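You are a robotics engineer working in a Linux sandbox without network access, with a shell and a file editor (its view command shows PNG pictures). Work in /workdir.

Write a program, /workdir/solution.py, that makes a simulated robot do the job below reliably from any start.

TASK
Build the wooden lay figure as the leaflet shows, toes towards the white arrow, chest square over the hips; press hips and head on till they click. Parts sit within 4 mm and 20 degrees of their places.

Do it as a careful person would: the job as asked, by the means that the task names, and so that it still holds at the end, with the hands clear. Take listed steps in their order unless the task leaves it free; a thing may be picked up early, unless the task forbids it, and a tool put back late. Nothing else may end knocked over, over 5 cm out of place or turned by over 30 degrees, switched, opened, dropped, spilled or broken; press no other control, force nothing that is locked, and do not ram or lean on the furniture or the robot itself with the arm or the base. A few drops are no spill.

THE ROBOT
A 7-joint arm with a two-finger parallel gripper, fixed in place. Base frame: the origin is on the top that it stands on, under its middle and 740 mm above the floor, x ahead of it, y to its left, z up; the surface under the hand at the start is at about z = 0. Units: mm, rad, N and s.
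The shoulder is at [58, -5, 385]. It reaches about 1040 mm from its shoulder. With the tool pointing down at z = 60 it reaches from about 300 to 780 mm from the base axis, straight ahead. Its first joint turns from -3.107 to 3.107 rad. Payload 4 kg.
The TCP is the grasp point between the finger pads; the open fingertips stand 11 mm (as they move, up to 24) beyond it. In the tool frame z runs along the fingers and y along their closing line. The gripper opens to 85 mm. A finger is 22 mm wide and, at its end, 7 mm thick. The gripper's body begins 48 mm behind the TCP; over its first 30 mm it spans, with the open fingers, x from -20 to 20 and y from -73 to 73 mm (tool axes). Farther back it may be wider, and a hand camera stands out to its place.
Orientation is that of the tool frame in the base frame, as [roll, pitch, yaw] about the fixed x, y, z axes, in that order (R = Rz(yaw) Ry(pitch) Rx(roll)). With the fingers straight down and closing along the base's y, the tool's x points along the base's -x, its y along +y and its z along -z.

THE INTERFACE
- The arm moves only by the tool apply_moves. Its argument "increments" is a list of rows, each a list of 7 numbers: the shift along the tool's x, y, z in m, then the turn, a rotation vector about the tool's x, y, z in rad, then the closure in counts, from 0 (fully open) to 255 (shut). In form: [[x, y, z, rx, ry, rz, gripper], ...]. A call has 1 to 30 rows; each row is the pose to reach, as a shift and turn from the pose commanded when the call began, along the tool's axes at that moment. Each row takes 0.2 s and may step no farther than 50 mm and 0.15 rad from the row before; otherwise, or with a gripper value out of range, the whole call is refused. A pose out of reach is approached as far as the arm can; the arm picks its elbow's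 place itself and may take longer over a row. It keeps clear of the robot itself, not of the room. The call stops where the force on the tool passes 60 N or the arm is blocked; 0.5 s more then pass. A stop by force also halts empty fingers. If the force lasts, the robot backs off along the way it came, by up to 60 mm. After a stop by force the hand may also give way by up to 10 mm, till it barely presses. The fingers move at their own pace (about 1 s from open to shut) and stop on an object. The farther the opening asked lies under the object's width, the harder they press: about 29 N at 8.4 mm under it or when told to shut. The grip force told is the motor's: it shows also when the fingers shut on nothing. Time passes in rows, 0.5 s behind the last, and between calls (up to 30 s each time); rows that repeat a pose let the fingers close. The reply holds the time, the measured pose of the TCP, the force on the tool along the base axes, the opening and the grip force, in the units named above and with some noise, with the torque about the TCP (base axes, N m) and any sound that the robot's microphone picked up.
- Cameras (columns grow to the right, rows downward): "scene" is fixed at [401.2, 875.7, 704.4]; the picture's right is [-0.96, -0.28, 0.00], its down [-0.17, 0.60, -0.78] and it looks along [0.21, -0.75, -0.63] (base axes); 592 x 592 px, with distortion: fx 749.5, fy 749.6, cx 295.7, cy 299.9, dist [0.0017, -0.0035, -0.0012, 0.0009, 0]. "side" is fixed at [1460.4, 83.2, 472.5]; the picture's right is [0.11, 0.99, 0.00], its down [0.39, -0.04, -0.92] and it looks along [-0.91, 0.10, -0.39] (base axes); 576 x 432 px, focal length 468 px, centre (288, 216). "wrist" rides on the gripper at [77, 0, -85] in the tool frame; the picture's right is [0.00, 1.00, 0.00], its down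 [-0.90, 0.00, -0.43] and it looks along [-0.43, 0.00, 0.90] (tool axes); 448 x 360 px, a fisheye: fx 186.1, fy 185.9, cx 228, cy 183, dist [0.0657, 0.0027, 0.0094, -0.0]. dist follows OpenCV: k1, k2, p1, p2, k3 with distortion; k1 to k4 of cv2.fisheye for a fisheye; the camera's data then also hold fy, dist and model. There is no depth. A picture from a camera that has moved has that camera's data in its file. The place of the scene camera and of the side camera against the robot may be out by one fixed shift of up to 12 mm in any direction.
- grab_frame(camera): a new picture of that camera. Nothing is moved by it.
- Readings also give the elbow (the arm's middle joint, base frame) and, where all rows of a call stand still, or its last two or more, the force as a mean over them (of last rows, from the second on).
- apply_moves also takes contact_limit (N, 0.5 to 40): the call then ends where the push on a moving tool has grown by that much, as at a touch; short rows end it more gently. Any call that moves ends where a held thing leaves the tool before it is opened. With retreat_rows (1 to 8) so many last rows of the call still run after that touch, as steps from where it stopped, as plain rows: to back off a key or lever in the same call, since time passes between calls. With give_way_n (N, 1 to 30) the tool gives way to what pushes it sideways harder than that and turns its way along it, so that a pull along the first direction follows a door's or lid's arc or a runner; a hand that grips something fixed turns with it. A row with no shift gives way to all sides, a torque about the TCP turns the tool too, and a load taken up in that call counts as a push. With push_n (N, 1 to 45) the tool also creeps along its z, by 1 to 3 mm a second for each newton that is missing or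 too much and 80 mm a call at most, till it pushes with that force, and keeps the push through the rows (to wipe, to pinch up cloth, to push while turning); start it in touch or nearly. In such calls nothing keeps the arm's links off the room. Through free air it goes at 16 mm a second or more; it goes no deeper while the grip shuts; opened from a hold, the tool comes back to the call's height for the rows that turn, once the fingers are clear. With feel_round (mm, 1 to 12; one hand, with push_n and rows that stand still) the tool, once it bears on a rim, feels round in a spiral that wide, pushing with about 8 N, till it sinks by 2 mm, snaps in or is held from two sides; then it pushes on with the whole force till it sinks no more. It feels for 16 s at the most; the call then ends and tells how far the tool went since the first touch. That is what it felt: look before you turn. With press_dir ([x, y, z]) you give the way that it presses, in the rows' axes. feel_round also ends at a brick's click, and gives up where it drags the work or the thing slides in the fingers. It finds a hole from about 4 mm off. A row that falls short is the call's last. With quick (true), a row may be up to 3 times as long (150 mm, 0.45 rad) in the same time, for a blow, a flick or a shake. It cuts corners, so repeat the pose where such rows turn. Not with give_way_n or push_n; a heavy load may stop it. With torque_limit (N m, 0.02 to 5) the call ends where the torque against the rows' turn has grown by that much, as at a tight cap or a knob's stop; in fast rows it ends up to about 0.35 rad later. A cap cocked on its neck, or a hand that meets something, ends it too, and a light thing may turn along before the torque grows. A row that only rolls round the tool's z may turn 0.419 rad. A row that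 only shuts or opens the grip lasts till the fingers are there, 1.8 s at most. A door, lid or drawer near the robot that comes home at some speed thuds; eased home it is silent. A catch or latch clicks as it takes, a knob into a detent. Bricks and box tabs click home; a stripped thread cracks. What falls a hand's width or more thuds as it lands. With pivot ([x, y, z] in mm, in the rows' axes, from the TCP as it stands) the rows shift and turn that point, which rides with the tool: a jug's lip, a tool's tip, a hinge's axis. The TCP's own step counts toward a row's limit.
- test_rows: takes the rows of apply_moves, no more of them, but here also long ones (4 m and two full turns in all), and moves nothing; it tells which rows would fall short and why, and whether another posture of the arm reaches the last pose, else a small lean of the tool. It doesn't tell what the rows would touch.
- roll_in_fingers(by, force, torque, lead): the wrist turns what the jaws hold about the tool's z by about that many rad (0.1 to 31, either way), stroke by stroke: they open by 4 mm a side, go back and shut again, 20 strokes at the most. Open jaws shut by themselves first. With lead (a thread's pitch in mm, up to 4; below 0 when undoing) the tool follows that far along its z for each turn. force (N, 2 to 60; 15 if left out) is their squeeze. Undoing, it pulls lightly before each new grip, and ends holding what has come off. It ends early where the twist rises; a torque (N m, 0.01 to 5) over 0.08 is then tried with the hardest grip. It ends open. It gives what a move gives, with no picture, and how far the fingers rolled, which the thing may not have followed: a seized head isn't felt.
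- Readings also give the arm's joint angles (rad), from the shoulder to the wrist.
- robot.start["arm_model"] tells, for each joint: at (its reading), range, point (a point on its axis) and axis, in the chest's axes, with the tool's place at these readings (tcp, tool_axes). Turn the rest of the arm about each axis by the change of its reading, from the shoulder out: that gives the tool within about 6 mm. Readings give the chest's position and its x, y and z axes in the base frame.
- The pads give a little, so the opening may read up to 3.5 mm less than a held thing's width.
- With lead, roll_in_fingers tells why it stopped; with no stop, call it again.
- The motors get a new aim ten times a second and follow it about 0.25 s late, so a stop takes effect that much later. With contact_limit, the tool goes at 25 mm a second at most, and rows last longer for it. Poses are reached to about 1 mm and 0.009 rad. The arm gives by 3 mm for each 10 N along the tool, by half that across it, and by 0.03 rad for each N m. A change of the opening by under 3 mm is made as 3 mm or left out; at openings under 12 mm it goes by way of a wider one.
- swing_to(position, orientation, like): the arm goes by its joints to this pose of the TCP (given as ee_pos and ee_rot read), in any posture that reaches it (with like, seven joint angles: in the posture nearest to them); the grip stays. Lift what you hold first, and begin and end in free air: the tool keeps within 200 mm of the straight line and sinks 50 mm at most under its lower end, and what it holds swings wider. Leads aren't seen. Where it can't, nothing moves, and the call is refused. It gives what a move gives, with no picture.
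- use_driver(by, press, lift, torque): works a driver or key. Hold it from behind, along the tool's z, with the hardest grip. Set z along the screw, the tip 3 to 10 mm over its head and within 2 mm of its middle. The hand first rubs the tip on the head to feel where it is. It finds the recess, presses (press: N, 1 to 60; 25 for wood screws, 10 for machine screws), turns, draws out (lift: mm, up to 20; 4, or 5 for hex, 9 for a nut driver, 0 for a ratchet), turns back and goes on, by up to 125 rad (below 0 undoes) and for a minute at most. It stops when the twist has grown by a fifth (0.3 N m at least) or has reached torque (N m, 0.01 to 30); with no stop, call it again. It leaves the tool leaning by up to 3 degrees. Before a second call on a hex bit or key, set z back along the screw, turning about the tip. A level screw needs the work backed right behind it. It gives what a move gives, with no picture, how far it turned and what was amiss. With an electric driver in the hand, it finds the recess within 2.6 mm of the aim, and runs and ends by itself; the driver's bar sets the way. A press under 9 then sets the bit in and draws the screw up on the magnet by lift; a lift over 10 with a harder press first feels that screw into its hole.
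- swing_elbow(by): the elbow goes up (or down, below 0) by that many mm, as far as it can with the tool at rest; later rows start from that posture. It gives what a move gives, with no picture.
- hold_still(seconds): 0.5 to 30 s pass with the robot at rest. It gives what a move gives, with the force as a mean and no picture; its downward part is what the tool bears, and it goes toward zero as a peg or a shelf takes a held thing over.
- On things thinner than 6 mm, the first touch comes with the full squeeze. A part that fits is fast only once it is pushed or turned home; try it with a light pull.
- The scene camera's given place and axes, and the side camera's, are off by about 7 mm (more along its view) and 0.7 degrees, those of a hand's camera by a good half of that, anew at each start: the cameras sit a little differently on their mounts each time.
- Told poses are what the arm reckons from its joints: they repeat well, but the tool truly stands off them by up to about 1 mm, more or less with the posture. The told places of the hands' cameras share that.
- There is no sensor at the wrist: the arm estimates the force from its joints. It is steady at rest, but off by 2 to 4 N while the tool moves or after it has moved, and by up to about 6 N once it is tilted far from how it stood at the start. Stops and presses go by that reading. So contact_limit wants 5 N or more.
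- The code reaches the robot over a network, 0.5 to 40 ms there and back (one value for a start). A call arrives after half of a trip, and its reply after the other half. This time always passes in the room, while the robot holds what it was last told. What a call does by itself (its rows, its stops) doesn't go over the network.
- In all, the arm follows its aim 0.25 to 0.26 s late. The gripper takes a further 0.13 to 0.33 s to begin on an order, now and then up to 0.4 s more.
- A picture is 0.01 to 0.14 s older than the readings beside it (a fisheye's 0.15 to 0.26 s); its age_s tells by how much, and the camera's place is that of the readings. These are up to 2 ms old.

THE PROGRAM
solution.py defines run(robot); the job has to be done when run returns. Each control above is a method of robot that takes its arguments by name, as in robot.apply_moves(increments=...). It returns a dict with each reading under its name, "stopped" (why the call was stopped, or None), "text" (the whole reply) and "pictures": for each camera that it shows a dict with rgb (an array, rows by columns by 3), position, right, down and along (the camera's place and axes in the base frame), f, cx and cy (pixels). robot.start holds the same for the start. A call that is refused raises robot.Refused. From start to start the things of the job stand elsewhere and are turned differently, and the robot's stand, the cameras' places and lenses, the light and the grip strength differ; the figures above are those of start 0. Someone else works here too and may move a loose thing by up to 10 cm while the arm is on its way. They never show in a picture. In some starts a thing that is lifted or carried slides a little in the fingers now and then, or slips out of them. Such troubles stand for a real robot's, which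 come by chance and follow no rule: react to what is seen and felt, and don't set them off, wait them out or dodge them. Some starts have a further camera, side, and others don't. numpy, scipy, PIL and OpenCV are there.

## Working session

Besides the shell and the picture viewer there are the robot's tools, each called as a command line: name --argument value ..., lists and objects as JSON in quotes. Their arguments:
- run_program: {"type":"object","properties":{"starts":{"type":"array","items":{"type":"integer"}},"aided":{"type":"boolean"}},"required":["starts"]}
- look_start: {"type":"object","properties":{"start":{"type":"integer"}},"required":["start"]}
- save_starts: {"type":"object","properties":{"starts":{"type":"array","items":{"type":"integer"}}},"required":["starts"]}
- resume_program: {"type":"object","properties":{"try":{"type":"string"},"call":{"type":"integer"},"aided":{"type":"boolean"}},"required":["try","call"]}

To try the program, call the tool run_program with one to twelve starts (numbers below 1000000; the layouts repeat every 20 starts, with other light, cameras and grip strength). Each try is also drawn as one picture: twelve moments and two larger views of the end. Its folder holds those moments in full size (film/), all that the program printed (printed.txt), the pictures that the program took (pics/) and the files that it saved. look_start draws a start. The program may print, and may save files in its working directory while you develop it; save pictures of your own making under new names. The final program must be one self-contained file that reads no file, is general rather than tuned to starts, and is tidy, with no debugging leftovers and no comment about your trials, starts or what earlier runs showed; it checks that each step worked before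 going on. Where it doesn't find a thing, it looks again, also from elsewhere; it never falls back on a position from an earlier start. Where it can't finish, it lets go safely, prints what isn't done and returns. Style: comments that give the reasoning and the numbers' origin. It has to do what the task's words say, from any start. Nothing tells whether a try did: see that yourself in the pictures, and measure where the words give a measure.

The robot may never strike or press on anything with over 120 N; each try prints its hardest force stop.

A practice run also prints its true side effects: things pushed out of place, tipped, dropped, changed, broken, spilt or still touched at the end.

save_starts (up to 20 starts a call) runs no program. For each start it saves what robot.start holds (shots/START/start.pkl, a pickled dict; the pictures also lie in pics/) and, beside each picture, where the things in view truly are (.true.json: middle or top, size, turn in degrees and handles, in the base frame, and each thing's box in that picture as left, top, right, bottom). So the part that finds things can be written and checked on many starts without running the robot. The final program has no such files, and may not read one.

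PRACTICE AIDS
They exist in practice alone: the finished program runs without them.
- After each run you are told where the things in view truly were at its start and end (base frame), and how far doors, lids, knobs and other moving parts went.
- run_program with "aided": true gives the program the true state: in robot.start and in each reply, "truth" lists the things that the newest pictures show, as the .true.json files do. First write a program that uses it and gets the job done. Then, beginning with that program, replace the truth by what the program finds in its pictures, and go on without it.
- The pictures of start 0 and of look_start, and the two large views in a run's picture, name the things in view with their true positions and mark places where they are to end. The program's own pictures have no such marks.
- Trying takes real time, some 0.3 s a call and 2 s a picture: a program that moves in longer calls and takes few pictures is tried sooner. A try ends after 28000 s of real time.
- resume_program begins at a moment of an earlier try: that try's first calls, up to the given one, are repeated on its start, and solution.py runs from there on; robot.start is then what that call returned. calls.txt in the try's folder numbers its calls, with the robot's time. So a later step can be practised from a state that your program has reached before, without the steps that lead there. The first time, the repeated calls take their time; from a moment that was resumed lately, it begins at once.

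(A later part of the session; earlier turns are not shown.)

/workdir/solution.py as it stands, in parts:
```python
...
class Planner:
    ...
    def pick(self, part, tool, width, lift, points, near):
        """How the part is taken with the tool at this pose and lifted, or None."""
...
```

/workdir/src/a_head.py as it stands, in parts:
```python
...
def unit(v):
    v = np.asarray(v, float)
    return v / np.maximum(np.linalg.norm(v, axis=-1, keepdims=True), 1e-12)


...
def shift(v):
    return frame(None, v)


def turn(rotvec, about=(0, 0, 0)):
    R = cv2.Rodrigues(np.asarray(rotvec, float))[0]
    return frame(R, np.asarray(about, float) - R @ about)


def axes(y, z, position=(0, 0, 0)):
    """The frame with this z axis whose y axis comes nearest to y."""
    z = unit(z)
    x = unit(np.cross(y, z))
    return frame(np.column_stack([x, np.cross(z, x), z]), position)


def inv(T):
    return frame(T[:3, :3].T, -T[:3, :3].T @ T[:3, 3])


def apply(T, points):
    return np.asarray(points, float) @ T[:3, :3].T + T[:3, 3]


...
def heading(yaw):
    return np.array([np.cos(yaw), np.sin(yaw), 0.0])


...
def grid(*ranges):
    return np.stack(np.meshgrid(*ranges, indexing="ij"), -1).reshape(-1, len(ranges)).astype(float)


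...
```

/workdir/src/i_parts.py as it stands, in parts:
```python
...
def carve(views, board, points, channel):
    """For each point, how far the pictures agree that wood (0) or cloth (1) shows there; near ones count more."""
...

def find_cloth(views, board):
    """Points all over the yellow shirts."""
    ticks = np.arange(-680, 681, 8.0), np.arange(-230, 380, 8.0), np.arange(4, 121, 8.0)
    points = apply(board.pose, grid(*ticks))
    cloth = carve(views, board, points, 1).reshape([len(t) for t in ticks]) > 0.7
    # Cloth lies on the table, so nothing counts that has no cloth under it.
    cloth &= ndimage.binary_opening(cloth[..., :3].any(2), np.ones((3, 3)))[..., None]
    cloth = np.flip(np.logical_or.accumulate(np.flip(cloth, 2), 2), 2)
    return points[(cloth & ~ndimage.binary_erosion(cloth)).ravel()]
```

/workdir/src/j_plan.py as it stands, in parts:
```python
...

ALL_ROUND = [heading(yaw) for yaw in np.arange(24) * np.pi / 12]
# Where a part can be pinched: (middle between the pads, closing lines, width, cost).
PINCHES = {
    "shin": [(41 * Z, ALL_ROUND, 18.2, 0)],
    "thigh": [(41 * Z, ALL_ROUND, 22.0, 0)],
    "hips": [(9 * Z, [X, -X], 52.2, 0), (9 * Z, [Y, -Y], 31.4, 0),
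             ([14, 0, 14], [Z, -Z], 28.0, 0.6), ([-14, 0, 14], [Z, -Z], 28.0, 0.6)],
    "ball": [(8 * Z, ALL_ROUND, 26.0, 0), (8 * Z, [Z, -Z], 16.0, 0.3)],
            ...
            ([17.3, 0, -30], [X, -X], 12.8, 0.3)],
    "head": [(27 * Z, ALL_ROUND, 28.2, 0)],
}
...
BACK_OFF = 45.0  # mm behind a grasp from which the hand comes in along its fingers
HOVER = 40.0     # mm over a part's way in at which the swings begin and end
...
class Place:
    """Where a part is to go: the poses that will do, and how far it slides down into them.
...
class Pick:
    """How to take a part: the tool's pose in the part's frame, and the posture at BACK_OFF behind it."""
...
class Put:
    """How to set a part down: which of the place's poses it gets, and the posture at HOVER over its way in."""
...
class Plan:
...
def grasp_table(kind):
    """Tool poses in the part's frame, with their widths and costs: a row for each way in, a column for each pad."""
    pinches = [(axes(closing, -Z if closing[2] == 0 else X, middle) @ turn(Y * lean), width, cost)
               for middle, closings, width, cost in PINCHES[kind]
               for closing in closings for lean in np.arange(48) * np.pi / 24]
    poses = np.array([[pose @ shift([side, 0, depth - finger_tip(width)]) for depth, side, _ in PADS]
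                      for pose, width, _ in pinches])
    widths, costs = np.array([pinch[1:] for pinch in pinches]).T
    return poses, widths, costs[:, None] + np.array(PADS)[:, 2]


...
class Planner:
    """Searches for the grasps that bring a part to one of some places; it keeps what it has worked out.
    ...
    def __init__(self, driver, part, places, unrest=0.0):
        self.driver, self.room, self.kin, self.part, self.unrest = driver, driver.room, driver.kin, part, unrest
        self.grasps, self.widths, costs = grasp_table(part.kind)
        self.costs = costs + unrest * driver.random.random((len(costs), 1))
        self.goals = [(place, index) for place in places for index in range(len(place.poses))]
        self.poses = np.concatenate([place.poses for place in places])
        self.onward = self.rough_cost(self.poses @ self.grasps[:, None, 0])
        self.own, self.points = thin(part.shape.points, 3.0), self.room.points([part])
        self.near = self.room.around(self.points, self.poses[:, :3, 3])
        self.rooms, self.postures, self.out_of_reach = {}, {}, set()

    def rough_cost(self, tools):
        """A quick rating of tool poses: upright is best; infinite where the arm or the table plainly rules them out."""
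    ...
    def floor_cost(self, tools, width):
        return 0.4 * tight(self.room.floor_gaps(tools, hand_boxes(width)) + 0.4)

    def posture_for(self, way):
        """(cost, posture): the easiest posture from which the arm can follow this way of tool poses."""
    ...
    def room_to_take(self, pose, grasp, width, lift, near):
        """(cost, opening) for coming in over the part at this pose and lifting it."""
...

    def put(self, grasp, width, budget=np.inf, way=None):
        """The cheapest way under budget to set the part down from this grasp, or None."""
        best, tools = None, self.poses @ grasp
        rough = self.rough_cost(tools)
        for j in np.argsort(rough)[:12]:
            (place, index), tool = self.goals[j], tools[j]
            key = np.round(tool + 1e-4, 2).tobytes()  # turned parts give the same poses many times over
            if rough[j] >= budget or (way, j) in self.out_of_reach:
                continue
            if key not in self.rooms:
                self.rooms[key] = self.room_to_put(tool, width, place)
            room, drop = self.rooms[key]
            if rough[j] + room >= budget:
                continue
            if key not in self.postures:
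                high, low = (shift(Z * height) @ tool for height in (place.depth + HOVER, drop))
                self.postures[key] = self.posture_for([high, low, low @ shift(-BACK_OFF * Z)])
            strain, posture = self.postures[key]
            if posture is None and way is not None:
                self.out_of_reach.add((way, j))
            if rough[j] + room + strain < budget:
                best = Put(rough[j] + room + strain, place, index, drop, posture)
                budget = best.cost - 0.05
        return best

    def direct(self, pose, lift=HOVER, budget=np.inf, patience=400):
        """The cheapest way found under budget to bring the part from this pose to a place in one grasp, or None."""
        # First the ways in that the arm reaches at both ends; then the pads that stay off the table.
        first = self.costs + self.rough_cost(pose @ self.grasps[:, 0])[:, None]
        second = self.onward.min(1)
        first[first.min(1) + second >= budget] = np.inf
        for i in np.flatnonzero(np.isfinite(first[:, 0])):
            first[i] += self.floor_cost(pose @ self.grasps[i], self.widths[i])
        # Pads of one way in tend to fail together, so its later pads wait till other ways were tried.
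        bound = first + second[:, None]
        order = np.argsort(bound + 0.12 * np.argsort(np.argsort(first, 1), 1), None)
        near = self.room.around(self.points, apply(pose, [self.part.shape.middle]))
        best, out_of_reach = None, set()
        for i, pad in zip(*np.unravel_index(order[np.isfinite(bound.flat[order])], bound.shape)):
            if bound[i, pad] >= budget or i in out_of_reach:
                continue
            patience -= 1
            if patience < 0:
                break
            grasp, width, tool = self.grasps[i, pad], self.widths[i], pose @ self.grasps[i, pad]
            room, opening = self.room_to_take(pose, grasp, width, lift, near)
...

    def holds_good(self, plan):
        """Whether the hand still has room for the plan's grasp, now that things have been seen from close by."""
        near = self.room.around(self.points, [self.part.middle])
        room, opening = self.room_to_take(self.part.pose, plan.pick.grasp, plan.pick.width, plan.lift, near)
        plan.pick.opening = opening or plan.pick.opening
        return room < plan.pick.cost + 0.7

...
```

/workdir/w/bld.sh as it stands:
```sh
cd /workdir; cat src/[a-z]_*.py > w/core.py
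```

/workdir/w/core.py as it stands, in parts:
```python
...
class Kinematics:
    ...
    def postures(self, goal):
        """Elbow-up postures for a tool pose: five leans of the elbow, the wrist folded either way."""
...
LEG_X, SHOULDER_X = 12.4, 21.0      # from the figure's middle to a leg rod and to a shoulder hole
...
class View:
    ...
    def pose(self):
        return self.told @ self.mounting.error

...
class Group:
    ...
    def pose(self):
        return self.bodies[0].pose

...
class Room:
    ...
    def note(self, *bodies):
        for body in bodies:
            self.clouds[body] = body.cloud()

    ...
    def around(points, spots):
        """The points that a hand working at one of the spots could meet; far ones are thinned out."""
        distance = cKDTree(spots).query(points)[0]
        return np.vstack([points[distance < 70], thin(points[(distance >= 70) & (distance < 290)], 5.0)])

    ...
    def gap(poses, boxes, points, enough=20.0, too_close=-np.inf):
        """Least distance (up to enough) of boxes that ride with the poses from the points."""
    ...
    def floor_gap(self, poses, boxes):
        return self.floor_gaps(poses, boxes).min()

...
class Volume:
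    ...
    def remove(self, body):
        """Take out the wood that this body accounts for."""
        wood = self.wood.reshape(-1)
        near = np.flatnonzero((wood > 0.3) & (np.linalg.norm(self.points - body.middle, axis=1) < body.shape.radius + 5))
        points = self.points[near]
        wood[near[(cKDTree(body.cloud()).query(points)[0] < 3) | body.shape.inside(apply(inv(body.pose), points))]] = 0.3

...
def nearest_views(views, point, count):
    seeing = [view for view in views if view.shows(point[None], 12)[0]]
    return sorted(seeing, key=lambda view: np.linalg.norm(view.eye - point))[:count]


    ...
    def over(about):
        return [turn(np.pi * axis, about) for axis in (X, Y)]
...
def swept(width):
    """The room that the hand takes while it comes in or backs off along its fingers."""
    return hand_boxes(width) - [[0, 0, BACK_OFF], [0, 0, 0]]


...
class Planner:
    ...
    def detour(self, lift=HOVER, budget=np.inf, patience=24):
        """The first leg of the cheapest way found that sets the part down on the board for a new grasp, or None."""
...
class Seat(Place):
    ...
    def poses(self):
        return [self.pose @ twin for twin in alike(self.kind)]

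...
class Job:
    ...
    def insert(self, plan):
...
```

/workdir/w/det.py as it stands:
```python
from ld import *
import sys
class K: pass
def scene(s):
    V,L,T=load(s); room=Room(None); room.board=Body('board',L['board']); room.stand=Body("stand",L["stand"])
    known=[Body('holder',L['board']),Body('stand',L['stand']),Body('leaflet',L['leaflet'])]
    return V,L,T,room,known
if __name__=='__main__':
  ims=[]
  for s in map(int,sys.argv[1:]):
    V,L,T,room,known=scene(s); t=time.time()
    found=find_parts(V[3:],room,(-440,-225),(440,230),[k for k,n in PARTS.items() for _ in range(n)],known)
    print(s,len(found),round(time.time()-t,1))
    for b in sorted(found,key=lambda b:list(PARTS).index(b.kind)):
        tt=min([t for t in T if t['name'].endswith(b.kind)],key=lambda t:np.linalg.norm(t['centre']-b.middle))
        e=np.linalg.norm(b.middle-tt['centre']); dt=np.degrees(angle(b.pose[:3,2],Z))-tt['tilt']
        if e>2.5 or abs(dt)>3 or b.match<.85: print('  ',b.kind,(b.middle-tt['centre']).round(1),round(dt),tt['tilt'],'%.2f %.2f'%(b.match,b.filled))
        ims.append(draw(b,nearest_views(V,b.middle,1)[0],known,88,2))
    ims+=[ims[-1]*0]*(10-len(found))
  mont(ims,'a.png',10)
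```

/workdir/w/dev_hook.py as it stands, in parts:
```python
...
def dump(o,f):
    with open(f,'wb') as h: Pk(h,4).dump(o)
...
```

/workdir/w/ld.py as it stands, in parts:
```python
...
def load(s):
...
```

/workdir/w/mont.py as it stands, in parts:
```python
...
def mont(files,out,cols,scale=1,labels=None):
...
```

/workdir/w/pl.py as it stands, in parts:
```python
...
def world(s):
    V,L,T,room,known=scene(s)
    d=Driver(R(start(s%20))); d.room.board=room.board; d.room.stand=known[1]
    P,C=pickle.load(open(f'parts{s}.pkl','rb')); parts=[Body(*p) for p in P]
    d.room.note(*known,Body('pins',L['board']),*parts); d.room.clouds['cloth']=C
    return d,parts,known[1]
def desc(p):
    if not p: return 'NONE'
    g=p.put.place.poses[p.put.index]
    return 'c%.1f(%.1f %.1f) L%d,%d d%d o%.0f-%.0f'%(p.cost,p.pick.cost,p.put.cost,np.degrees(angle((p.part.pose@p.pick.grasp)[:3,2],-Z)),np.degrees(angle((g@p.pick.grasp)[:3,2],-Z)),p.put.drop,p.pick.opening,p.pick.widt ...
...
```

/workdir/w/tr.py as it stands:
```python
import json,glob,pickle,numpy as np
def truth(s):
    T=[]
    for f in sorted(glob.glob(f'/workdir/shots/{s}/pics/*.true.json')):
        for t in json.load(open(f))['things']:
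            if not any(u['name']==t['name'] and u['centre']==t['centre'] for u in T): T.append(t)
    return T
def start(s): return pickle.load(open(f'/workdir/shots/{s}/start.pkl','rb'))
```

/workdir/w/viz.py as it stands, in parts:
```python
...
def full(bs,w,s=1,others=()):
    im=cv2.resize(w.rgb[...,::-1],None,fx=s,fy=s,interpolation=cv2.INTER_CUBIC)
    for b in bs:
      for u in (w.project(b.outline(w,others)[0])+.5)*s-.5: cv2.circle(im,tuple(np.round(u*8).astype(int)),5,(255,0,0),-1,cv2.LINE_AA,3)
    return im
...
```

```bash
cd /workdir/src; python - <<'E'
s=open('j_plan.py').read()
s=s.replace('''"shin": [(41 * Z, ALL_ROUND, 18.2, 0)],''','''"shin": [(41 * Z, ALL_ROUND, 18.2, 0), (31 * Z, [Z, -Z], 62.0, 0.6)],''')
s=s.replace('''"thigh": [(41 * Z, ALL_ROUND, 22.0, 0)],''','''"thigh": [(41 * Z, ALL_ROUND, 22.0, 0), (28 * Z, [Z, -Z], 56.0, 0.6)],''')
s=s.replace('''"head": [(27 * Z, ALL_ROUND, 28.2, 0)],''','''"head": [(27 * Z, ALL_ROUND, 28.2, 0), (21.5 * Z, [Z, -Z], 43.0, 0.6)],''')
open('j_plan.py','w').write(s)
E
cd ../w; sh bld.sh; cat > t1.py <<'E'
from pl import *
d,parts,stand=world(24); S=stand.pose
b=[b for b in parts if b.kind=='shin' and abs(b.pose[2,2])<.5][0]
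print(b.pose, apply(inv(d.room.board.pose),b.middle))
for k,c in d.room.clouds.items(): print(getattr(k,'kind',k), np.linalg.norm(c-b.middle,axis=1).min().round(0),end='; ')
pl=Planner(d,b,[Place([S@shift([LEG_X,0,25])],125,4)])
near=d.room.around(pl.points,[b.middle]); r=pl.rough_cost(b.pose@pl.grasps[:,0]); print()
for i in np.argsort(r)[:30]:
    out=[]
    for pad in (0,5,10,15):
        g=pl.grasps[i,pad]; t=b.pose@g
        out.append((pl.floor_cost(t,pl.widths[i])[0]+pl.room_to_take(b.pose,g,pl.widths[i],40,near)[0]).round(1))
    print(i,r[i].round(2),t[:3,2],out,len(d.kin.postures(t)),pl.posture_for([t@shift(-45*Z),t,shift(40*Z)@t])[0])
V,L,T=load(24); cv2.imwrite('a.png',full([b],nearest_views(V,b.middle,1)[0],2))
E
python t1.py
```

```text
[[  0.03  -0.18  -0.98 239.41]
 [  0.04   0.98  -0.18 229.5 ]
 [  1.    -0.03   0.04   9.42]
 [  0.     0.     0.     1.  ]] [331.67 183.96  10.85]
robot 96.0; holder 144.0; stand 315.0; leaflet 178.0; pins 213.0; chest 382.0; hips 520.0; shin 587.0; thigh 201.0; thigh 618.0; head 155.0; arm 280.0; shin 2.0; ball 689.0; arm 258.0; cloth 60.0; 
900 0.06 [-0.03 -0.04 -1.  ] [np.float64(inf), np.float64(inf), np.float64(inf), np.float64(inf)] 10 1.3564716851593352
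300 0.06 [-0.03 -0.04 -1.  ] [np.float64(inf), np.float64(inf), np.float64(inf), np.float64(inf)] 10 1.357213286683798
901 0.06 [ 0.09 -0.01 -1.  ] [np.float64(inf), np.float64(inf), np.float64(inf), np.float64(inf)] 0 inf
299 0.06 [ 0.09 -0.01 -1.  ] [np.float64(inf), np.float64(inf), np.float64(inf), np.float64(inf)] 0 inf
899 0.07 [-0.16 -0.06 -0.98] [np.float64(inf), np.float64(inf), np.float64(inf), np.float64(inf)] 10 0.8129257915686943
301 0.07 [-0.16 -0.06 -0.98] [np.float64(inf), np.float64(inf), np.float64(inf), np.float64(inf)] 10 0.813491032601726
902 0.08 [ 0.22  0.01 -0.98] [np.float64(inf), np.float64(inf), np.float64(inf), np.float64(inf)] 0 inf
298 0.08 [ 0.22  0.01 -0.98] [np.float64(inf), np.float64(inf), np.float64(inf), np.float64(inf)] 0 inf
1176 0.08 [-0.03 -0.04 -1.  ] [np.float64(inf), np.float64(inf), np.float64(inf), np.float64(inf)] 10 1.238283499809353
1224 0.08 [-0.03 -0.04 -1.  ] [np.float64(inf), np.float64(inf), np.float64(inf), np.float64(inf)] 10 1.2382756951923177
1175 0.08 [-0.06  0.09 -0.99] [np.float64(inf), np.float64(inf), np.float64(inf), np.float64(inf)] 1 inf
1225 0.08 [-0.06  0.09 -0.99] [np.float64(inf), np.float64(inf), np.float64(inf), np.float64(inf)] 1 inf
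1223 0.09 [-0.01 -0.16 -0.99] [np.float64(inf), np.float64(inf), np.float64(inf), np.float64(inf)] 10 0.7735729194482844
1177 0.09 [-0.01 -0.16 -0.99] [np.float64(inf), np.float64(inf), np.float64(inf), np.float64(inf)] 10 0.8362469711696466
898 0.09 [-0.29 -0.08 -0.95] [np.float64(inf), np.float64(inf), np.float64(inf), np.float64(inf)] 10 0.43248571292209875
302 0.09 [-0.29 -0.08 -0.95] [np.float64(inf), np.float64(inf), np.float64(inf), np.float64(inf)] 10 0.4328671296475522
1226 0.1 [-0.08  0.22 -0.97] [np.float64(inf), np.float64(inf), np.float64(0.6), np.float64(0.2)] 0 inf
1174 0.1 [-0.08  0.22 -0.97] [np.float64(inf), np.float64(inf), np.float64(0.4), np.float64(0.1)] 0 inf
903 0.1 [ 0.34  0.03 -0.94] [np.float64(inf), np.float64(inf), np.float64(inf), np.float64(inf)] 0 inf
297 0.1 [ 0.34  0.03 -0.94] [np.float64(inf), np.float64(inf), np.float64(inf), np.float64(inf)] 0 inf
1178 0.11 [ 0.01 -0.29 -0.96] [np.float64(inf), np.float64(inf), np.float64(inf), np.float64(inf)] 10 0.601818583238206
1222 0.11 [ 0.01 -0.29 -0.96] [np.float64(inf), np.float64(inf), np.float64(inf), np.float64(inf)] 10 0.4366546224165896
897 0.13 [-0.41 -0.1  -0.91] [np.float64(inf), np.float64(inf), np.float64(inf), np.float64(inf)] 10 0.19174640168220283
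303 0.13 [-0.41 -0.1  -0.91] [np.float64(inf), np.float64(inf), np.float64(0.8), np.float64(0.5)] 10 0.19193533186782613
1227 0.13 [-0.1   0.34 -0.93] [np.float64(inf), np.float64(inf), np.float64(inf), np.float64(0.3)] 0 inf
1173 0.13 [-0.1   0.34 -0.93] [np.float64(inf), np.float64(inf), np.float64(inf), np.float64(0.3)] 0 inf
904 0.14 [ 0.46  0.06 -0.89] [np.float64(inf), np.float64(inf), np.float64(inf), np.float64(inf)] 0 inf
296 0.14 [ 0.46  0.06 -0.89] [np.float64(inf), np.float64(inf), np.float64(inf), np.float64(inf)] 0 inf
1179 0.14 [ 0.04 -0.41 -0.91] [np.float64(inf), np.float64(inf), np.float64(inf), np.float64(inf)] 10 0.49249813094611117
1221 0.14 [ 0.04 -0.41 -0.91] [np.float64(inf), np.float64(inf), np.float64(inf), np.float64(inf)] 10 0.15503912000218034
```

View /workdir/w/a.png

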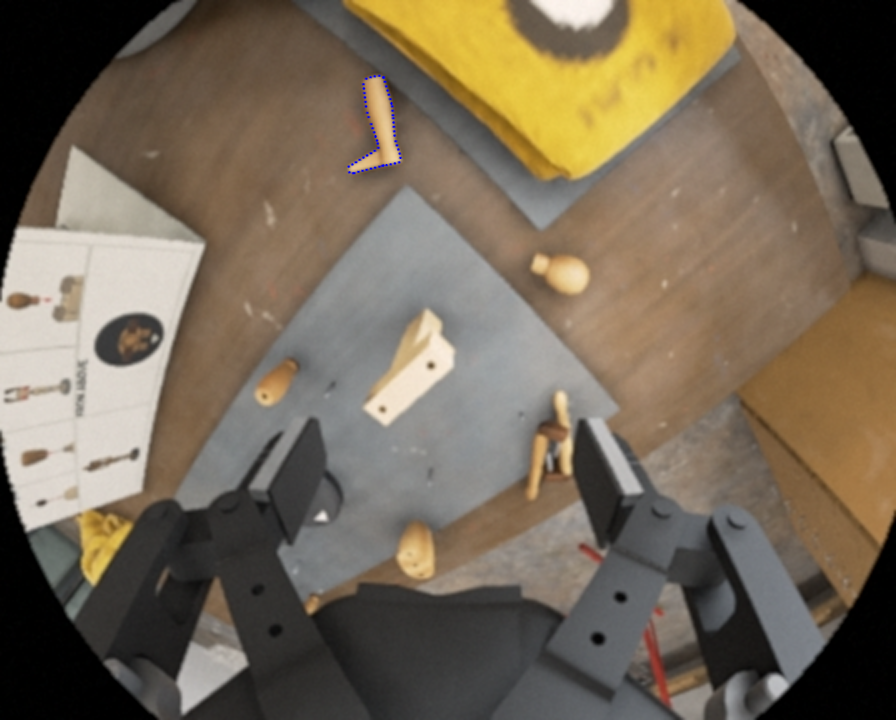

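```bash
cd /workdir/w; cat > t1.py <<'E'
from pl import *
d,parts,stand=world(24); S=stand.pose
b=[b for b in parts if b.kind=='shin' and abs(b.pose[2,2])<.5][0]
pl=Planner(d,b,[Place([S@shift([LEG_X,0,25])],125,4)])
for i in (900,300,898,302):
    t=b.pose@pl.grasps[i,15]
    print(i,[(getattr(k,'kind',k),round(d.room.gap(t,swept(30),c),1)) for k,c in d.room.clouds.items() if d.room.gap(t,swept(30),c)<20])
ims=[]
for s in (24,22,39,27):
    d,parts,stand=world(s); c=apply(inv(d.room.board.pose),d.room.clouds['cloth'])
    im=np.zeros((310,700),np.uint8)
    for p in c[np.argsort(c[:,2])]: cv2.circle(im,(int(p[0]/2+350),int(190-p[1]/2)),2,int(p[2]*2),-1)
    im=cv2.applyColorMap(im,cv2.COLORMAP_JET)
    for k,cl in d.room.clouds.items():
        if k!='cloth':
            for p in apply(inv(d.room.board.pose),cl): cv2.circle(im,(int(p[0]/2+350),int(190-p[1]/2)),0,(255,255,255),-1)
    ims.append(im)
mont(ims,'a.png',2)
E
python t1.py; python - <<'E'
import sys; sys.path.insert(0,'/workdir/w')
from tr import *
for s in (4,2,19,7):
    print(s,[(t['name'],t.get('centre'),t.get('size')) for t in truth(s) if 'figure' not in t['name']])
E
```

```text
900 [('shin', np.float64(6.0)), ('cloth', np.float64(-10.3))]
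300 [('robot', np.float64(10.2)), ('shin', np.float64(6.0)), ('cloth', np.float64(-10.3))]
898 [('holder', np.float64(6.4)), ('shin', np.float64(6.0)), ('cloth', np.float64(-1.3))]
302 [('shin', np.float64(6.0)), ('cloth', np.float64(-1.3))]
4 []
2 []
19 [('folded yellow t-shirt', [120.0, 332.0, 37.0], [189.0, 229.0, 21.0]), ('folded yellow t-shirt', [116.0, 322.0, 16.0], [189.0, 229.0, 21.0]), ('shirt board', [120.0, 325.0, 3.0], [220.0, 260.0, 6.0])]
7 []
```

View /workdir/w/a.png

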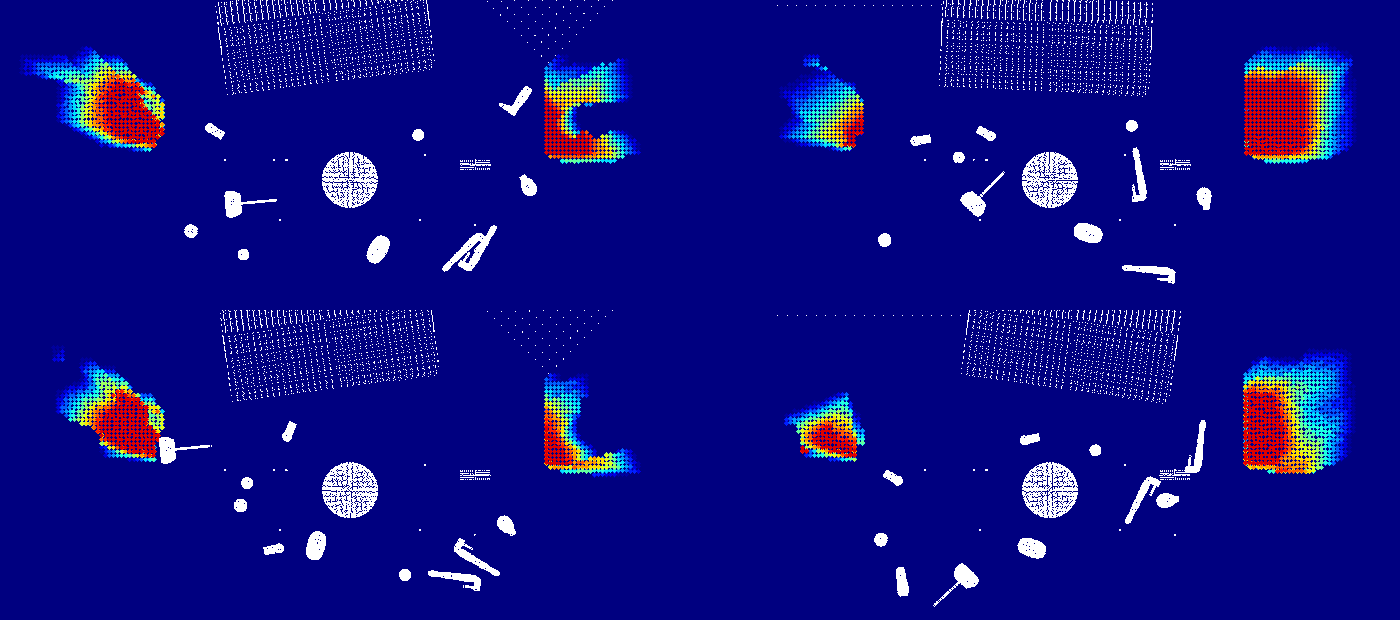

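```bash
cd /workdir/src; python - <<'E'
import sys; sys.path.insert(0,'/workdir/w')
from tr import *
print(sorted({(t['name'],t['centre'][2]+t['size'][2]/2) for s in range(20) for t in truth(s) if 'figure' not in t['name']}))
s=open('i_parts.py').read()
i=s.index('def find_cloth')
s=s[:i]+'''def find_cloth(views, board):
    """Points all over the yellow shirts, which are under 70 mm high, and a low rim of 16 mm for the board under them."""
    ticks = np.arange(-680, 681, 8.0), np.arange(-230, 380, 8.0), np.arange(6, 71, 8.0)
    points = apply(board.pose, grid(*ticks))
    cloth = carve(views, board, points, 1).reshape([len(t) for t in ticks]) > 0.7
    # Cloth lies on the table, so nothing counts that has no cloth under it.
    cloth &= ndimage.binary_opening(cloth[..., :3].any(2), np.ones((3, 3)))[..., None]
    cloth = np.flip(np.logical_or.accumulate(np.flip(cloth, 2), 2), 2)
    cloth[..., 0] = ndimage.binary_dilation(cloth[..., 0], np.ones((5, 5)))
    return points[(cloth & ~ndimage.binary_erosion(cloth)).ravel()]


'''
open('i_parts.py','w').write(s)
E
cd ../w; sh bld.sh; python - <<'E'
from det import *
for s in (0,1,22,24,27,30,32,39):
    V,L,T,room,known=scene(s); P,C=pickle.load(open(f'parts{s}.pkl','rb'))
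    pickle.dump((P,find_cloth(V[3:],room.board)),open(f'parts{s}.pkl','wb'))
E
(python pl.py 24 > o1.txt 2>&1 &  python pl.py 22 > o2.txt 2>&1; wait); cat o1.txt o2.txt
```

```text
start 24
   shin 0.4s NONE  detour 6.0s NONE None
   hips 0.6s c1.7(0.7 1.0) L45,52 d0 o64-52  detour 0.3s NONE None
   ball 1.2s c1.3(1.0 0.2) L28,29 d0 o38-26  detour 1.1s NONE None
   arm 0.1s NONE  detour 10.2s NONE None
   arm 0.4s c5.8(2.5 3.4) L25,67 d12 o40-28  detour 8.9s NONE None

start 22
   thigh 1.0s NONE  detour 6.3s c2.3(0.5 0.8) L30,54 d0 o34-22 [0.  1.  0.1]  then c1.0(0.3 0.7) L2,82 d0 o34-22
   hips 0.9s NONE  detour 6.9s c1.8(0.6 0.0) L3,1 d0 o64-52 [ 0.  -1.  -0.1]  then c1.1(0.8 0.3) L53,45 d0 o64-52
   arm 0.4s NONE  detour 8.5s c3.7(1.2 0.2) L1,1 d0 o40-28 [0. 1. 0.]  then c2.3(0.3 2.0) L28,60 d12 o40-28
   arm 0.0s NONE  detour 0.8s NONE None
   head 0.6s NONE  detour 11.1s NONE NoneTraceback (most recent call last):
  File "<stdin>", line 3, in <module>
KeyError: 'size'
```

```bash
cd /workdir/src; python - <<'E'
import sys; sys.path.insert(0,'/workdir/w')
from tr import *
print(sorted({(t['name'],t['centre'][2]+t['size'][2]/2) for s in range(20) for t in truth(s) if 'figure' not in t['name'] and 'size' in t}))
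s=open('i_parts.py').read()
i=s.index('def find_cloth')
s=s[:i]+'''def find_cloth(views, board):
    """Points all over the yellow shirts, which are under 70 mm high, and a low rim of 16 mm for the board under them."""
    ticks = np.arange(-680, 681, 8.0), np.arange(-230, 380, 8.0), np.arange(6, 71, 8.0)
    points = apply(board.pose, grid(*ticks))
    cloth = carve(views, board, points, 1).reshape([len(t) for t in ticks]) > 0.7
    # Cloth lies on the table, so nothing counts that has no cloth under it.
    cloth &= ndimage.binary_opening(cloth[..., :3].any(2), np.ones((3, 3)))[..., None]
    cloth = np.flip(np.logical_or.accumulate(np.flip(cloth, 2), 2), 2)
    cloth[..., 0] = ndimage.binary_dilation(cloth[..., 0], np.ones((5, 5)))
    return points[(cloth & ~ndimage.binary_erosion(cloth)).ravel()]


'''
open('i_parts.py','w').write(s)
E
cd ../w; sh bld.sh; python - <<'E'
from det import *
for s in (0,1,22,24,27,30,32,39):
    V,L,T,room,known=scene(s); P,C=pickle.load(open(f'parts{s}.pkl','rb'))
    pickle.dump((P,find_cloth(V[3:],room.board)),open(f'parts{s}.pkl','wb'))
print({(t['name'],t['centre'][2]) for s in (0,1,22,24,27,30,32,39) for t in load(s)[2] if 'figure' not in t['name']})
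E
cat > t1.py <<'E'
from pl import *
d,parts,stand=world(22); S=stand.pose
b=[b for b in parts if b.kind=='head'][0]; b.pose=axes(Z,b.pose[:3,2],b.pose[:3,3])
for p in parts:
    if p is not b: del d.room.clouds[p]
print(b.pose)
pl=Planner(d,b,[Place([S@shift([LEG_X,0,25])],125,4)])
near=d.room.around(pl.points,[b.middle]); r=pl.rough_cost(b.pose@pl.grasps[:,0]); print()
for i in np.argsort(r)[:24:2]:
    out=[]
    for pad in (0,5,10,15):
        g=pl.grasps[i,pad]; t=b.pose@g
        out.append([float(x.round(1)) for x in (pl.floor_cost(t,pl.widths[i])[0],np.float64(pl.room_to_take(b.pose,g,pl.widths[i],40,near)[0]))])
    print(i,r[i].round(2),t[:3,2],out,len(d.kin.postures(t)),pl.posture_for([t@shift(-45*Z),t,shift(40*Z)@t])[0])
E
python pl.py 24; python t1.py
```

```text
[('folded yellow t-shirt', 26.5), ('folded yellow t-shirt', 47.5), ('shirt board', 6.0)]
{('shirt board', 3.0), ('yellow t-shirt', 32.0), ('folded yellow t-shirt', 16.0), ('folded yellow t-shirt', 37.0)}

start 24
   shin 0.6s NONE  detour 6.4s NONE None
   hips 0.6s c1.7(0.7 1.0) L45,52 d0 o64-52  detour 0.3s NONE None
   ball 1.2s c1.3(1.0 0.2) L28,29 d0 o38-26  detour 1.1s NONE None
   arm 0.2s NONE  detour 10.2s NONE None
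   arm 0.4s c5.8(2.5 3.4) L25,67 d12 o40-28  detour 8.7s NONE None
[[  0.2    0.21  -0.96 523.65]
 [ -0.98   0.04  -0.19 683.14]
 [  0.     0.98   0.21  16.99]
 [  0.     0.     0.     1.  ]]

44 0.47 [ 0.73  0.15 -0.67] [[inf, inf], [inf, inf], [0.3, inf], [0.1, inf]] 10 0.0016018595311513189
43 0.5 [ 0.63  0.13 -0.76] [[inf, inf], [inf, inf], [0.2, inf], [0.1, inf]] 10 0.0012616370829352608
45 0.51 [ 0.81  0.16 -0.57] [[inf, inf], [inf, inf], [0.3, inf], [0.2, inf]] 10 inf
582 0.6 [ 0.53  0.11 -0.84] [[inf, inf], [0.5, inf], [0.1, inf], [0.0, inf]] 10 0.0007162903271262163
534 0.64 [ 0.5   0.29 -0.82] [[inf, inf], [inf, inf], [inf, inf], [inf, inf]] 10 0.001369541825231492
533 0.69 [ 0.61  0.28 -0.74] [[inf, inf], [inf, inf], [inf, inf], [inf, inf]] 10 0.0023075082241249116
535 0.71 [ 0.38  0.29 -0.88] [[inf, inf], [inf, inf], [inf, inf], [inf, inf]] 10 5.69314597401057e-05
532 0.76 [ 0.7   0.27 -0.65] [[inf, inf], [inf, inf], [inf, inf], [inf, inf]] 10 0.002025077058724603
1149 0.84 [ 0.79  0.26 -0.56] [[inf, inf], [inf, inf], [inf, inf], [inf, inf]] 10 inf
1144 0.88 [ 0.26  0.28 -0.92] [[inf, inf], [inf, inf], [inf, inf], [0.3, inf]] 10 0.0007074139671176285
537 1.12 [ 0.13  0.27 -0.95] [[inf, inf], [inf, inf], [0.4, inf], [0.1, inf]] 10 0.015190017749708212
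1219 1.28 [-0.28  0.75 -0.6 ] [[inf, inf], [inf, inf], [inf, inf], [inf, inf]] 10 0.008665311772258783
```

```bash
cd /workdir/w; cat >> dev_hook.py <<'E'
def blockers(d,t,w,skip=()):
    o=[(getattr(k,'kind',k),round(float(d.room.gap(t,swept(w),c)),1)) for k,c in d.room.clouds.items() if k not in skip]
    return ' '.join('%s:%s'%x for x in o if x[1]<6)+' floor:%.1f'%d.room.floor_gap(t,swept(w))
E
cat > t1.py <<'E'
from pl import *
exec(open('dev_hook.py').read().split('def blockers')[1].join(['def blockers','']))
for s,k in ((22,'head'),(24,'shin')):
  d,parts,stand=world(s); S=stand.pose
  b=[b for b in parts if b.kind==k and abs(b.pose[2,2])<.5][0]
  if k=='head':
    b.pose=axes(Z,b.pose[:3,2],b.pose[:3,3])
    for p in parts:
      if p is not b: del d.room.clouds[p]
  pl=Planner(d,b,[Place([S@shift([LEG_X,0,25])],125,4)])
  r=pl.rough_cost(b.pose@pl.grasps[:,0]); print()
  for i in np.argsort(r)[:16]:
    t=b.pose@pl.grasps[i,10]
    print(i,r[i].round(2),t[:3,2],t[:3,0].round(1),blockers(d,t,pl.widths[i]+8),pl.posture_for([t@shift(-45*Z),t,shift(40*Z)@t])[0])
E
python t1.py
```

```text
44 0.47 [ 0.73  0.15 -0.67] [0.7 0.1 0.7] holder:-21.3 head:4.2 floor:2.7 0.0016067817049844903
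580 0.47 [ 0.73  0.15 -0.67] [-0.7 -0.1 -0.7] holder:-21.3 head:4.2 floor:2.7 0.001627831586111648
43 0.5 [ 0.63  0.13 -0.76] [0.7 0.2 0.6] holder:-22.0 head:4.2 floor:3.4 0.00126537979408175
581 0.5 [ 0.63  0.13 -0.76] [-0.7 -0.2 -0.6] holder:-22.0 head:4.2 floor:3.4 0.0012840866768584814
45 0.51 [ 0.81  0.16 -0.57] [0.6 0.1 0.8] holder:-19.9 head:4.2 floor:2.3 inf
42 0.6 [ 0.53  0.11 -0.84] [0.8 0.2 0.5] holder:-20.8 head:4.2 floor:4.2 0.0007069011418180448
582 0.6 [ 0.53  0.11 -0.84] [-0.8 -0.2 -0.5] holder:-20.8 head:4.2 floor:4.2 0.0007194153473261557
46 0.62 [ 0.87  0.18 -0.46] [0.4 0.1 0.9] holder:-19.9 head:4.2 floor:-2.0 inf
534 0.64 [ 0.5   0.29 -0.82] [-0.9  0.  -0.5] holder:-26.1 head:4.2 floor:-1.9 0.0013698375285333872
1146 0.64 [ 0.5   0.29 -0.82] [ 0.9 -0.   0.5] holder:-26.1 head:4.2 floor:-1.9 0.0013397229244109955
533 0.69 [ 0.61  0.28 -0.74] [-0.8  0.1 -0.6] holder:-27.2 head:4.2 floor:-2.7 0.002311581684253656
1147 0.69 [ 0.61  0.28 -0.74] [ 0.8 -0.1  0.6] holder:-27.2 head:4.2 floor:-2.7 0.00227489545951654
535 0.71 [ 0.38  0.29 -0.88] [-0.9 -0.  -0.4] holder:-18.9 head:4.2 floor:-1.0 5.533600434138575e-05
1145 0.71 [ 0.38  0.29 -0.88] [0.9 0.  0.4] holder:-18.9 head:4.2 floor:-1.0 6.598809554011706e-05
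532 0.76 [ 0.7   0.27 -0.65] [-0.7  0.1 -0.7] holder:-25.3 head:4.2 floor:-3.4 0.0020326833409344794
1148 0.76 [ 0.7   0.27 -0.65] [ 0.7 -0.1  0.7] holder:-25.3 head:4.2 floor:-3.4 0.008203557486992414

900 0.06 [-0.03 -0.04 -1.  ] [ 1.   0.2 -0. ] shin:4.1 cloth:1.3 floor:5.5 1.3568492667767758
300 0.06 [-0.03 -0.04 -1.  ] [-1.  -0.2  0. ] shin:4.1 cloth:1.3 floor:5.5 1.3575901064187232
901 0.06 [ 0.09 -0.01 -1.  ] [1.  0.2 0.1] shin:4.1 cloth:-3.1 floor:4.9 inf
299 0.06 [ 0.09 -0.01 -1.  ] [-1.  -0.2 -0.1] robot:-4.0 shin:4.1 cloth:-3.1 floor:4.9 inf
899 0.07 [-0.16 -0.06 -0.98] [ 1.   0.2 -0.2] shin:4.1 cloth:2.4 floor:4.1 0.8152786242002596
301 0.07 [-0.16 -0.06 -0.98] [-1.  -0.2  0.2] shin:4.1 cloth:2.4 floor:4.1 0.8158450206216706
902 0.08 [ 0.22  0.01 -0.98] [1.  0.2 0.2] robot:2.2 shin:4.1 cloth:-7.6 floor:3.6 inf
298 0.08 [ 0.22  0.01 -0.98] [-1.  -0.2 -0.2] robot:-13.5 shin:4.1 cloth:-7.6 floor:3.6 inf
1176 0.08 [-0.03 -0.04 -1.  ] [ 0.2 -1.   0. ] shin:4.0 cloth:2.7 floor:5.9 1.2382037130370451
1224 0.08 [-0.03 -0.04 -1.  ] [-0.2  1.  -0. ] shin:4.0 cloth:2.7 floor:5.9 1.238195927235556
1175 0.08 [-0.06  0.09 -0.99] [ 0.2 -1.  -0.1] shin:4.0 floor:5.1 inf
1225 0.08 [-0.06  0.09 -0.99] [-0.2  1.   0.1] shin:4.0 floor:5.1 inf
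1223 0.09 [-0.01 -0.16 -0.99] [-0.2  1.  -0.2] shin:4.0 cloth:-5.0 floor:4.5 0.7753294424359709
1177 0.09 [-0.01 -0.16 -0.99] [ 0.2 -1.   0.2] shin:4.0 cloth:-5.0 floor:4.5 0.8303382705037173
898 0.09 [-0.29 -0.08 -0.95] [ 0.9  0.2 -0.3] shin:4.1 floor:2.8 0.4352748701511874
302 0.09 [-0.29 -0.08 -0.95] [-0.9 -0.2  0.3] shin:4.1 floor:2.8 0.4356581552414677
```

```bash
cd /workdir/w; cat > t1.py <<'E'
from pl import *
import core
d,parts,stand=world(24); S=stand.pose
b=[b for b in parts if b.kind=='shin' and abs(b.pose[2,2])<.5][0]
o=[p for p in parts if p.kind=='shin' and p is not b][0]
_d=Planner.direct
def dd(s,pose,*a,**k):
    r=_d(s,pose,*a,**k); print('first' if pose is b.pose else 'second',pose[2,:3].round(0),s.poses[0][2,:3].round(0),desc(r)); return r
Planner.direct=dd
for x in (-1,1):
  o.pose=S@shift([-x*LEG_X,0,25]); d.room.note(o)
  pl=Planner(d,b,[Place([S@shift([x*LEG_X,0,25])],125,4)])
  pl.detour(patience=8); print()
E
python t1.py
```

```text
second [0. 0. 1.] [-0.  0.  1.] NONE
second [1. 0. 0.] [-0.  0.  1.] NONE
second [0. 0. 1.] [-0.  0.  1.] NONE
second [1. 0. 0.] [-0.  0.  1.] NONE
second [0. 0. 1.] [-0.  0.  1.] NONE
second [1. 0. 0.] [-0.  0.  1.] NONE
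second [0. 0. 1.] [-0.  0.  1.] NONE
second [1. 0. 0.] [-0.  0.  1.] NONE

second [0. 0. 1.] [-0.  0.  1.] NONE
second [1. 0. 0.] [-0.  0.  1.] c3.6(3.1 0.5) L27,60 d0 o30-18
first [ 1. -0.  0.] [1. 0. 0.] c1.8(1.1 0.6) L32,31 d0 o30-18
second [0. 0. 1.] [-0.  0.  1.] NONE
second [1. 0. 0.] [-0.  0.  1.] c2.0(1.5 0.5) L27,60 d0 o30-18
first [ 1. -0.  0.] [1. 0. 0.] c1.6(1.1 0.5) L32,31 d0 o30-18
second [0. 0. 1.] [-0.  0.  1.] NONE
second [1. 0. 0.] [-0.  0.  1.] NONE
second [0. 0. 1.] [-0.  0.  1.] NONE
second [1. 0. 0.] [-0.  0.  1.] c1.6(1.1 0.5) L27,60 d0 o30-18
first [ 1. -0.  0.] [1. 0. 0.] NONE
```

```bash
cd /workdir/src; python - <<'E'
s=open('j_plan.py').read()
s=s.replace('''ALL_ROUND = [heading(yaw) for yaw in np.arange(24) * np.pi / 12]
''','''ALL_ROUND = [heading(yaw) for yaw in np.arange(24) * np.pi / 12]
OBLIQUE = [unit(line + rise * Z) for line in ALL_ROUND[::2] for rise in (-0.8, -0.35, 0.35, 0.8)]
''')
s=s.replace('''(21.5 * Z, [Z, -Z], 43.0, 0.6)],''','''(27 * Z, OBLIQUE, 29.5, 0.5), (21.5 * Z, [Z, -Z], 43.0, 0.6)],''')
s=s.replace("-Z if closing[2] == 0 else X, middle) @ turn(Y * lean)","np.cross(closing, np.cross(closing, Z)) if abs(closing[2]) < 1 else X, middle) @ turn(Y * lean)")
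s=s.replace('''    pinches = [(axes(closing, np.cross(closing, np.cross(closing, Z)) if abs(closing[2]) < 1 else X, middle) @ turn(Y * lean), width, cost)
               for middle, closings, width, cost in PINCHES[kind]
               for closing in closings for lean in np.arange(48) * np.pi / 24]
''','''    pinches = [(axes(closing, np.cross(closing, Z if abs(closing[2]) < 1 else X), middle) @ turn(Y * lean), width, cost)
               for middle, closings, width, cost in PINCHES[kind]
               for closing in closings for lean in np.arange(48) * np.pi / 24]
''')
s=s.replace('''        self.rooms, self.postures, self.out_of_reach = {}, {}, set()
''','''        self.known = {}
''')
i=s.index('    def put(self'); j=s.index('    def direct(')
s=s[:i]+'''    def once(self, method, tool, *more):
        """The method's answer for a tool pose, worked out once: turned parts give the same poses many times over."""
        key = (method.__name__, np.round(tool + 1e-4, 2).tobytes())
        if key not in self.known:
            self.known[key] = method(tool, *more)
        return self.known[key]

    def blocked(self, tool, width, near):
        """Whether something is in the hand's way, wherever on the pads the pinch lies."""
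        return self.room.gap(tool, swept(width + 5) + [[7, 0, 0], [-7, 0, -7.5]], near, 2) < 1.5

    def posture_to_put(self, tool, place, drop):
        high, low = (shift(Z * height) @ tool for height in (place.depth + HOVER, drop))
        return self.posture_for([high, low, low @ shift(-BACK_OFF * Z)])

    def open_goals(self, way):
        """The likeliest goals for a way in."""
        if way not in self.known:
            goals = [j for j in np.argsort(self.onward[way])[:12] if np.isfinite(self.onward[way, j])]
            tools = [shift(Z * self.goals[j][0].drop) @ self.poses[j] @ self.grasps[way, 0] for j in goals]
            self.known[way] = [j for j, tool in zip(goals, tools)
                               if not self.once(self.blocked, tool, self.widths[way], self.near)]
        return self.known[way]

    def put(self, grasp, width, budget=np.inf, goals=None):
        """The cheapest way under budget to set the part down from this grasp, or None.

        Goals that turn out to be beyond the arm are struck from the list.
        """
        best, tools = None, self.poses @ grasp
        rough = self.rough_cost(tools)
        goals = list(np.argsort(rough)) if goals is None else goals
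        for j in goals[:]:
            place, index = self.goals[j]
            room, drop = self.once(self.room_to_put, tools[j], width, place) if rough[j] < budget else (np.inf, None)
            if rough[j] + room < budget:
                strain, posture = self.once(self.posture_to_put, tools[j], place, drop)
                if posture is None:
                    goals.remove(j)
                elif rough[j] + room + strain < budget:
                    best = Put(rough[j] + room + strain, place, index, drop, posture)
                    budget = best.cost - 0.05
        return best

'''+s[j:]
i=s.index('        best, out_of_reach = None, set()'); j=s.index('    def holds_good')
s=s[:i]+'''        best, shut = None, {}
        for i, pad in zip(*np.unravel_index(order[np.isfinite(bound.flat[order])], bound.shape)):
            if bound[i, pad] >= budget:
                continue
            grasp, width, tool = self.grasps[i, pad], self.widths[i], pose @ self.grasps[i, pad]
            if i not in shut:
                shut[i] = self.blocked(pose @ self.grasps[i, 0], width, near)
            if shut[i] or not self.open_goals(i):
                continue
            patience -= 1
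            if patience < 0:
                break
            room, opening = self.room_to_take(pose, grasp, width, lift, near)
            put = self.put(grasp, width, budget - first[i, pad] - room, self.open_goals(i)) if opening else None
            if put:
                strain, posture = self.posture_for([tool @ shift(-BACK_OFF * Z), tool, shift(Z * lift) @ tool])
                pick, shut[i] = Pick(first[i, pad] + room + strain, grasp, width, opening, posture), posture is None
                if pick.cost + put.cost < budget:
                    best = Plan(pick.cost + put.cost, self.part, lift, pick, put)
                    budget, patience = best.cost - 0.05, min(patience, 60)
        return best

'''+s[j:]
open('j_plan.py','w').write(s)
E
cd ../w; sh bld.sh;  (python pl.py 0 1 22 24 > o1.txt 2>&1 &  python pl.py 27 30 32 39 > o2.txt 2>&1; wait); cat o1.txt o2.txt | grep -v "ball"
```

```text
start 0
   shin 1.1s c2.4(1.4 1.0) L22,22 d0 o30-18  detour 4.5s c0.3(0.0 0.0) L15,14 d0 o30-18 [0. 0. 1.]  then c0.3(0.1 0.2) L29,29 d0 o30-18
   hips 0.1s NONE  detour 1.1s c2.2(0.5 0.2) L30,36 d0 o64-52 [ 0.  -1.  -0.1]  then c1.5(0.6 1.0) L46,52 d0 o64-52
   arm 0.9s c4.6(1.0 3.5) L13,74 d12 o40-28  detour 1.8s NONE None
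   arm 0.8s c3.5(1.9 1.7) L51,37 d12 o40-28  detour 1.4s NONE None

start 1
   hips 0.3s NONE  detour 2.3s c1.5(0.3 0.1) L3,6 d0 o64-52 [ 0.  -1.  -0.1]  then c1.1(0.6 0.5) L38,60 d0 o64-52
   arm 0.0s NONE  detour 0.0s NONE None
   arm 0.5s c4.1(2.0 2.1) L13,75 d10 o40-28  detour 3.0s NONE None
   head 1.1s c4.7(2.5 2.2) L10,90 d0 o42-30  detour 9.3s c2.2(1.3 0.3) L17,21 d0 o42-30 [0.  1.  0.2]  then c0.7(0.2 0.5) L8,67 d0 o40-28

start 22
   thigh 0.8s NONE  detour 4.4s c2.2(0.8 0.5) L37,47 d0 o34-22 [0.  1.  0.1]  then c1.0(0.3 0.7) L2,82 d0 o34-22
   hips 0.4s NONE  detour 5.7s c1.8(0.6 0.0) L3,1 d0 o64-52 [ 0.  -1.  -0.1]  then c1.1(0.8 0.3) L53,45 d0 o64-52
   arm 0.1s NONE  detour 2.7s c3.7(1.2 0.2) L1,1 d0 o40-28 [0. 1. 0.]  then c2.3(0.3 2.0) L28,60 d12 o40-28
   arm 0.0s NONE  detour 0.3s NONE None
   head 0.1s NONE  detour 4.9s NONE None

start 24
   shin 0.0s NONE  detour 5.7s NONE None
   hips 0.7s c1.7(0.7 1.0) L45,52 d0 o64-52  detour 0.2s NONE None
   arm 0.1s NONE  detour 4.2s NONE None
   arm 0.4s c5.8(2.5 3.4) L25,67 d12 o40-28  detour 2.3s NONE None

start 27
   thigh 2.6s NONE  detour 5.5s c1.7(0.2 0.1) L3,2 d0 o34-22 [0.  1.  0.1]  then c1.4(1.0 0.3) L54,30 d0 o34-22
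   hips 0.1s NONE  detour 2.5s c2.6(1.6 0.0) L18,6 d0 o64-52 [ 0.  -1.  -0.1]  then c1.0(0.7 0.3) L53,45 d0 o64-52
   arm 0.2s NONE  detour 3.9s c4.3(1.8 0.2) L1,1 d0 o24-12 [0. 1. 0.]  then c2.3(0.3 2.0) L28,60 d12 o40-28
   arm 0.0s NONE  detour 0.3s NONE None
   head 1.2s c1.5(1.2 0.3) L24,52 d0 o40-28  detour 2.2s NONE None

start 30
   shin 0.0s NONE  detour 4.2s c2.2(0.4 0.2) L4,1 d0 o30-18 [1. 0. 0.]  then c1.6(1.1 0.4) L58,30 d0 o30-18
   arm 0.0s NONE  detour 3.5s c3.6(1.3 0.2) L1,1 d0 o24-12 [0. 1. 0.]  then c2.2(0.3 1.9) L28,60 d12 o40-28
   arm 0.0s NONE  detour 0.0s NONE None
   head 0.0s NONE  detour 4.1s c3.8(2.7 0.6) L30,26 d0 o40-28 [0.  1.  0.2]  then c0.6(0.3 0.3) L23,52 d0 o40-28

start 32
   shin 0.0s NONE  detour 4.7s c3.0(1.1 0.3) L24,24 d0 o30-18 [-1.  0.  0.]  then c1.6(1.4 0.2) L50,37 d0 o30-18
   hips 0.1s NONE  detour 0.8s c2.3(0.4 0.3) L21,16 d0 o64-52 [ 0.  -1.  -0.1]  then c1.6(0.7 0.9) L53,44 d0 o64-52
   arm 0.4s c5.2(2.4 2.8) L13,74 d10 o33-28  detour 2.1s NONE None
   arm 0.2s NONE  detour 2.5s c4.8(1.2 0.3) L1,8 d0 o40-28 [0. 1. 0.]  then c3.3(1.9 1.4) L58,29 d12 o40-28

start 39
   hips 0.6s c2.4(1.2 1.2) L32,60 d0 o64-52  detour 5.2s NONE None
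   arm 0.8s c4.9(1.3 3.6) L13,75 d10 o40-28  detour 1.6s c4.1(0.7 0.2) L1,1 d0 o40-28 [0. 1. 0.]  then c3.1(1.6 1.5) L58,30 d12 o40-28
   arm 0.0s NONE  detour 0.2s NONE None
```

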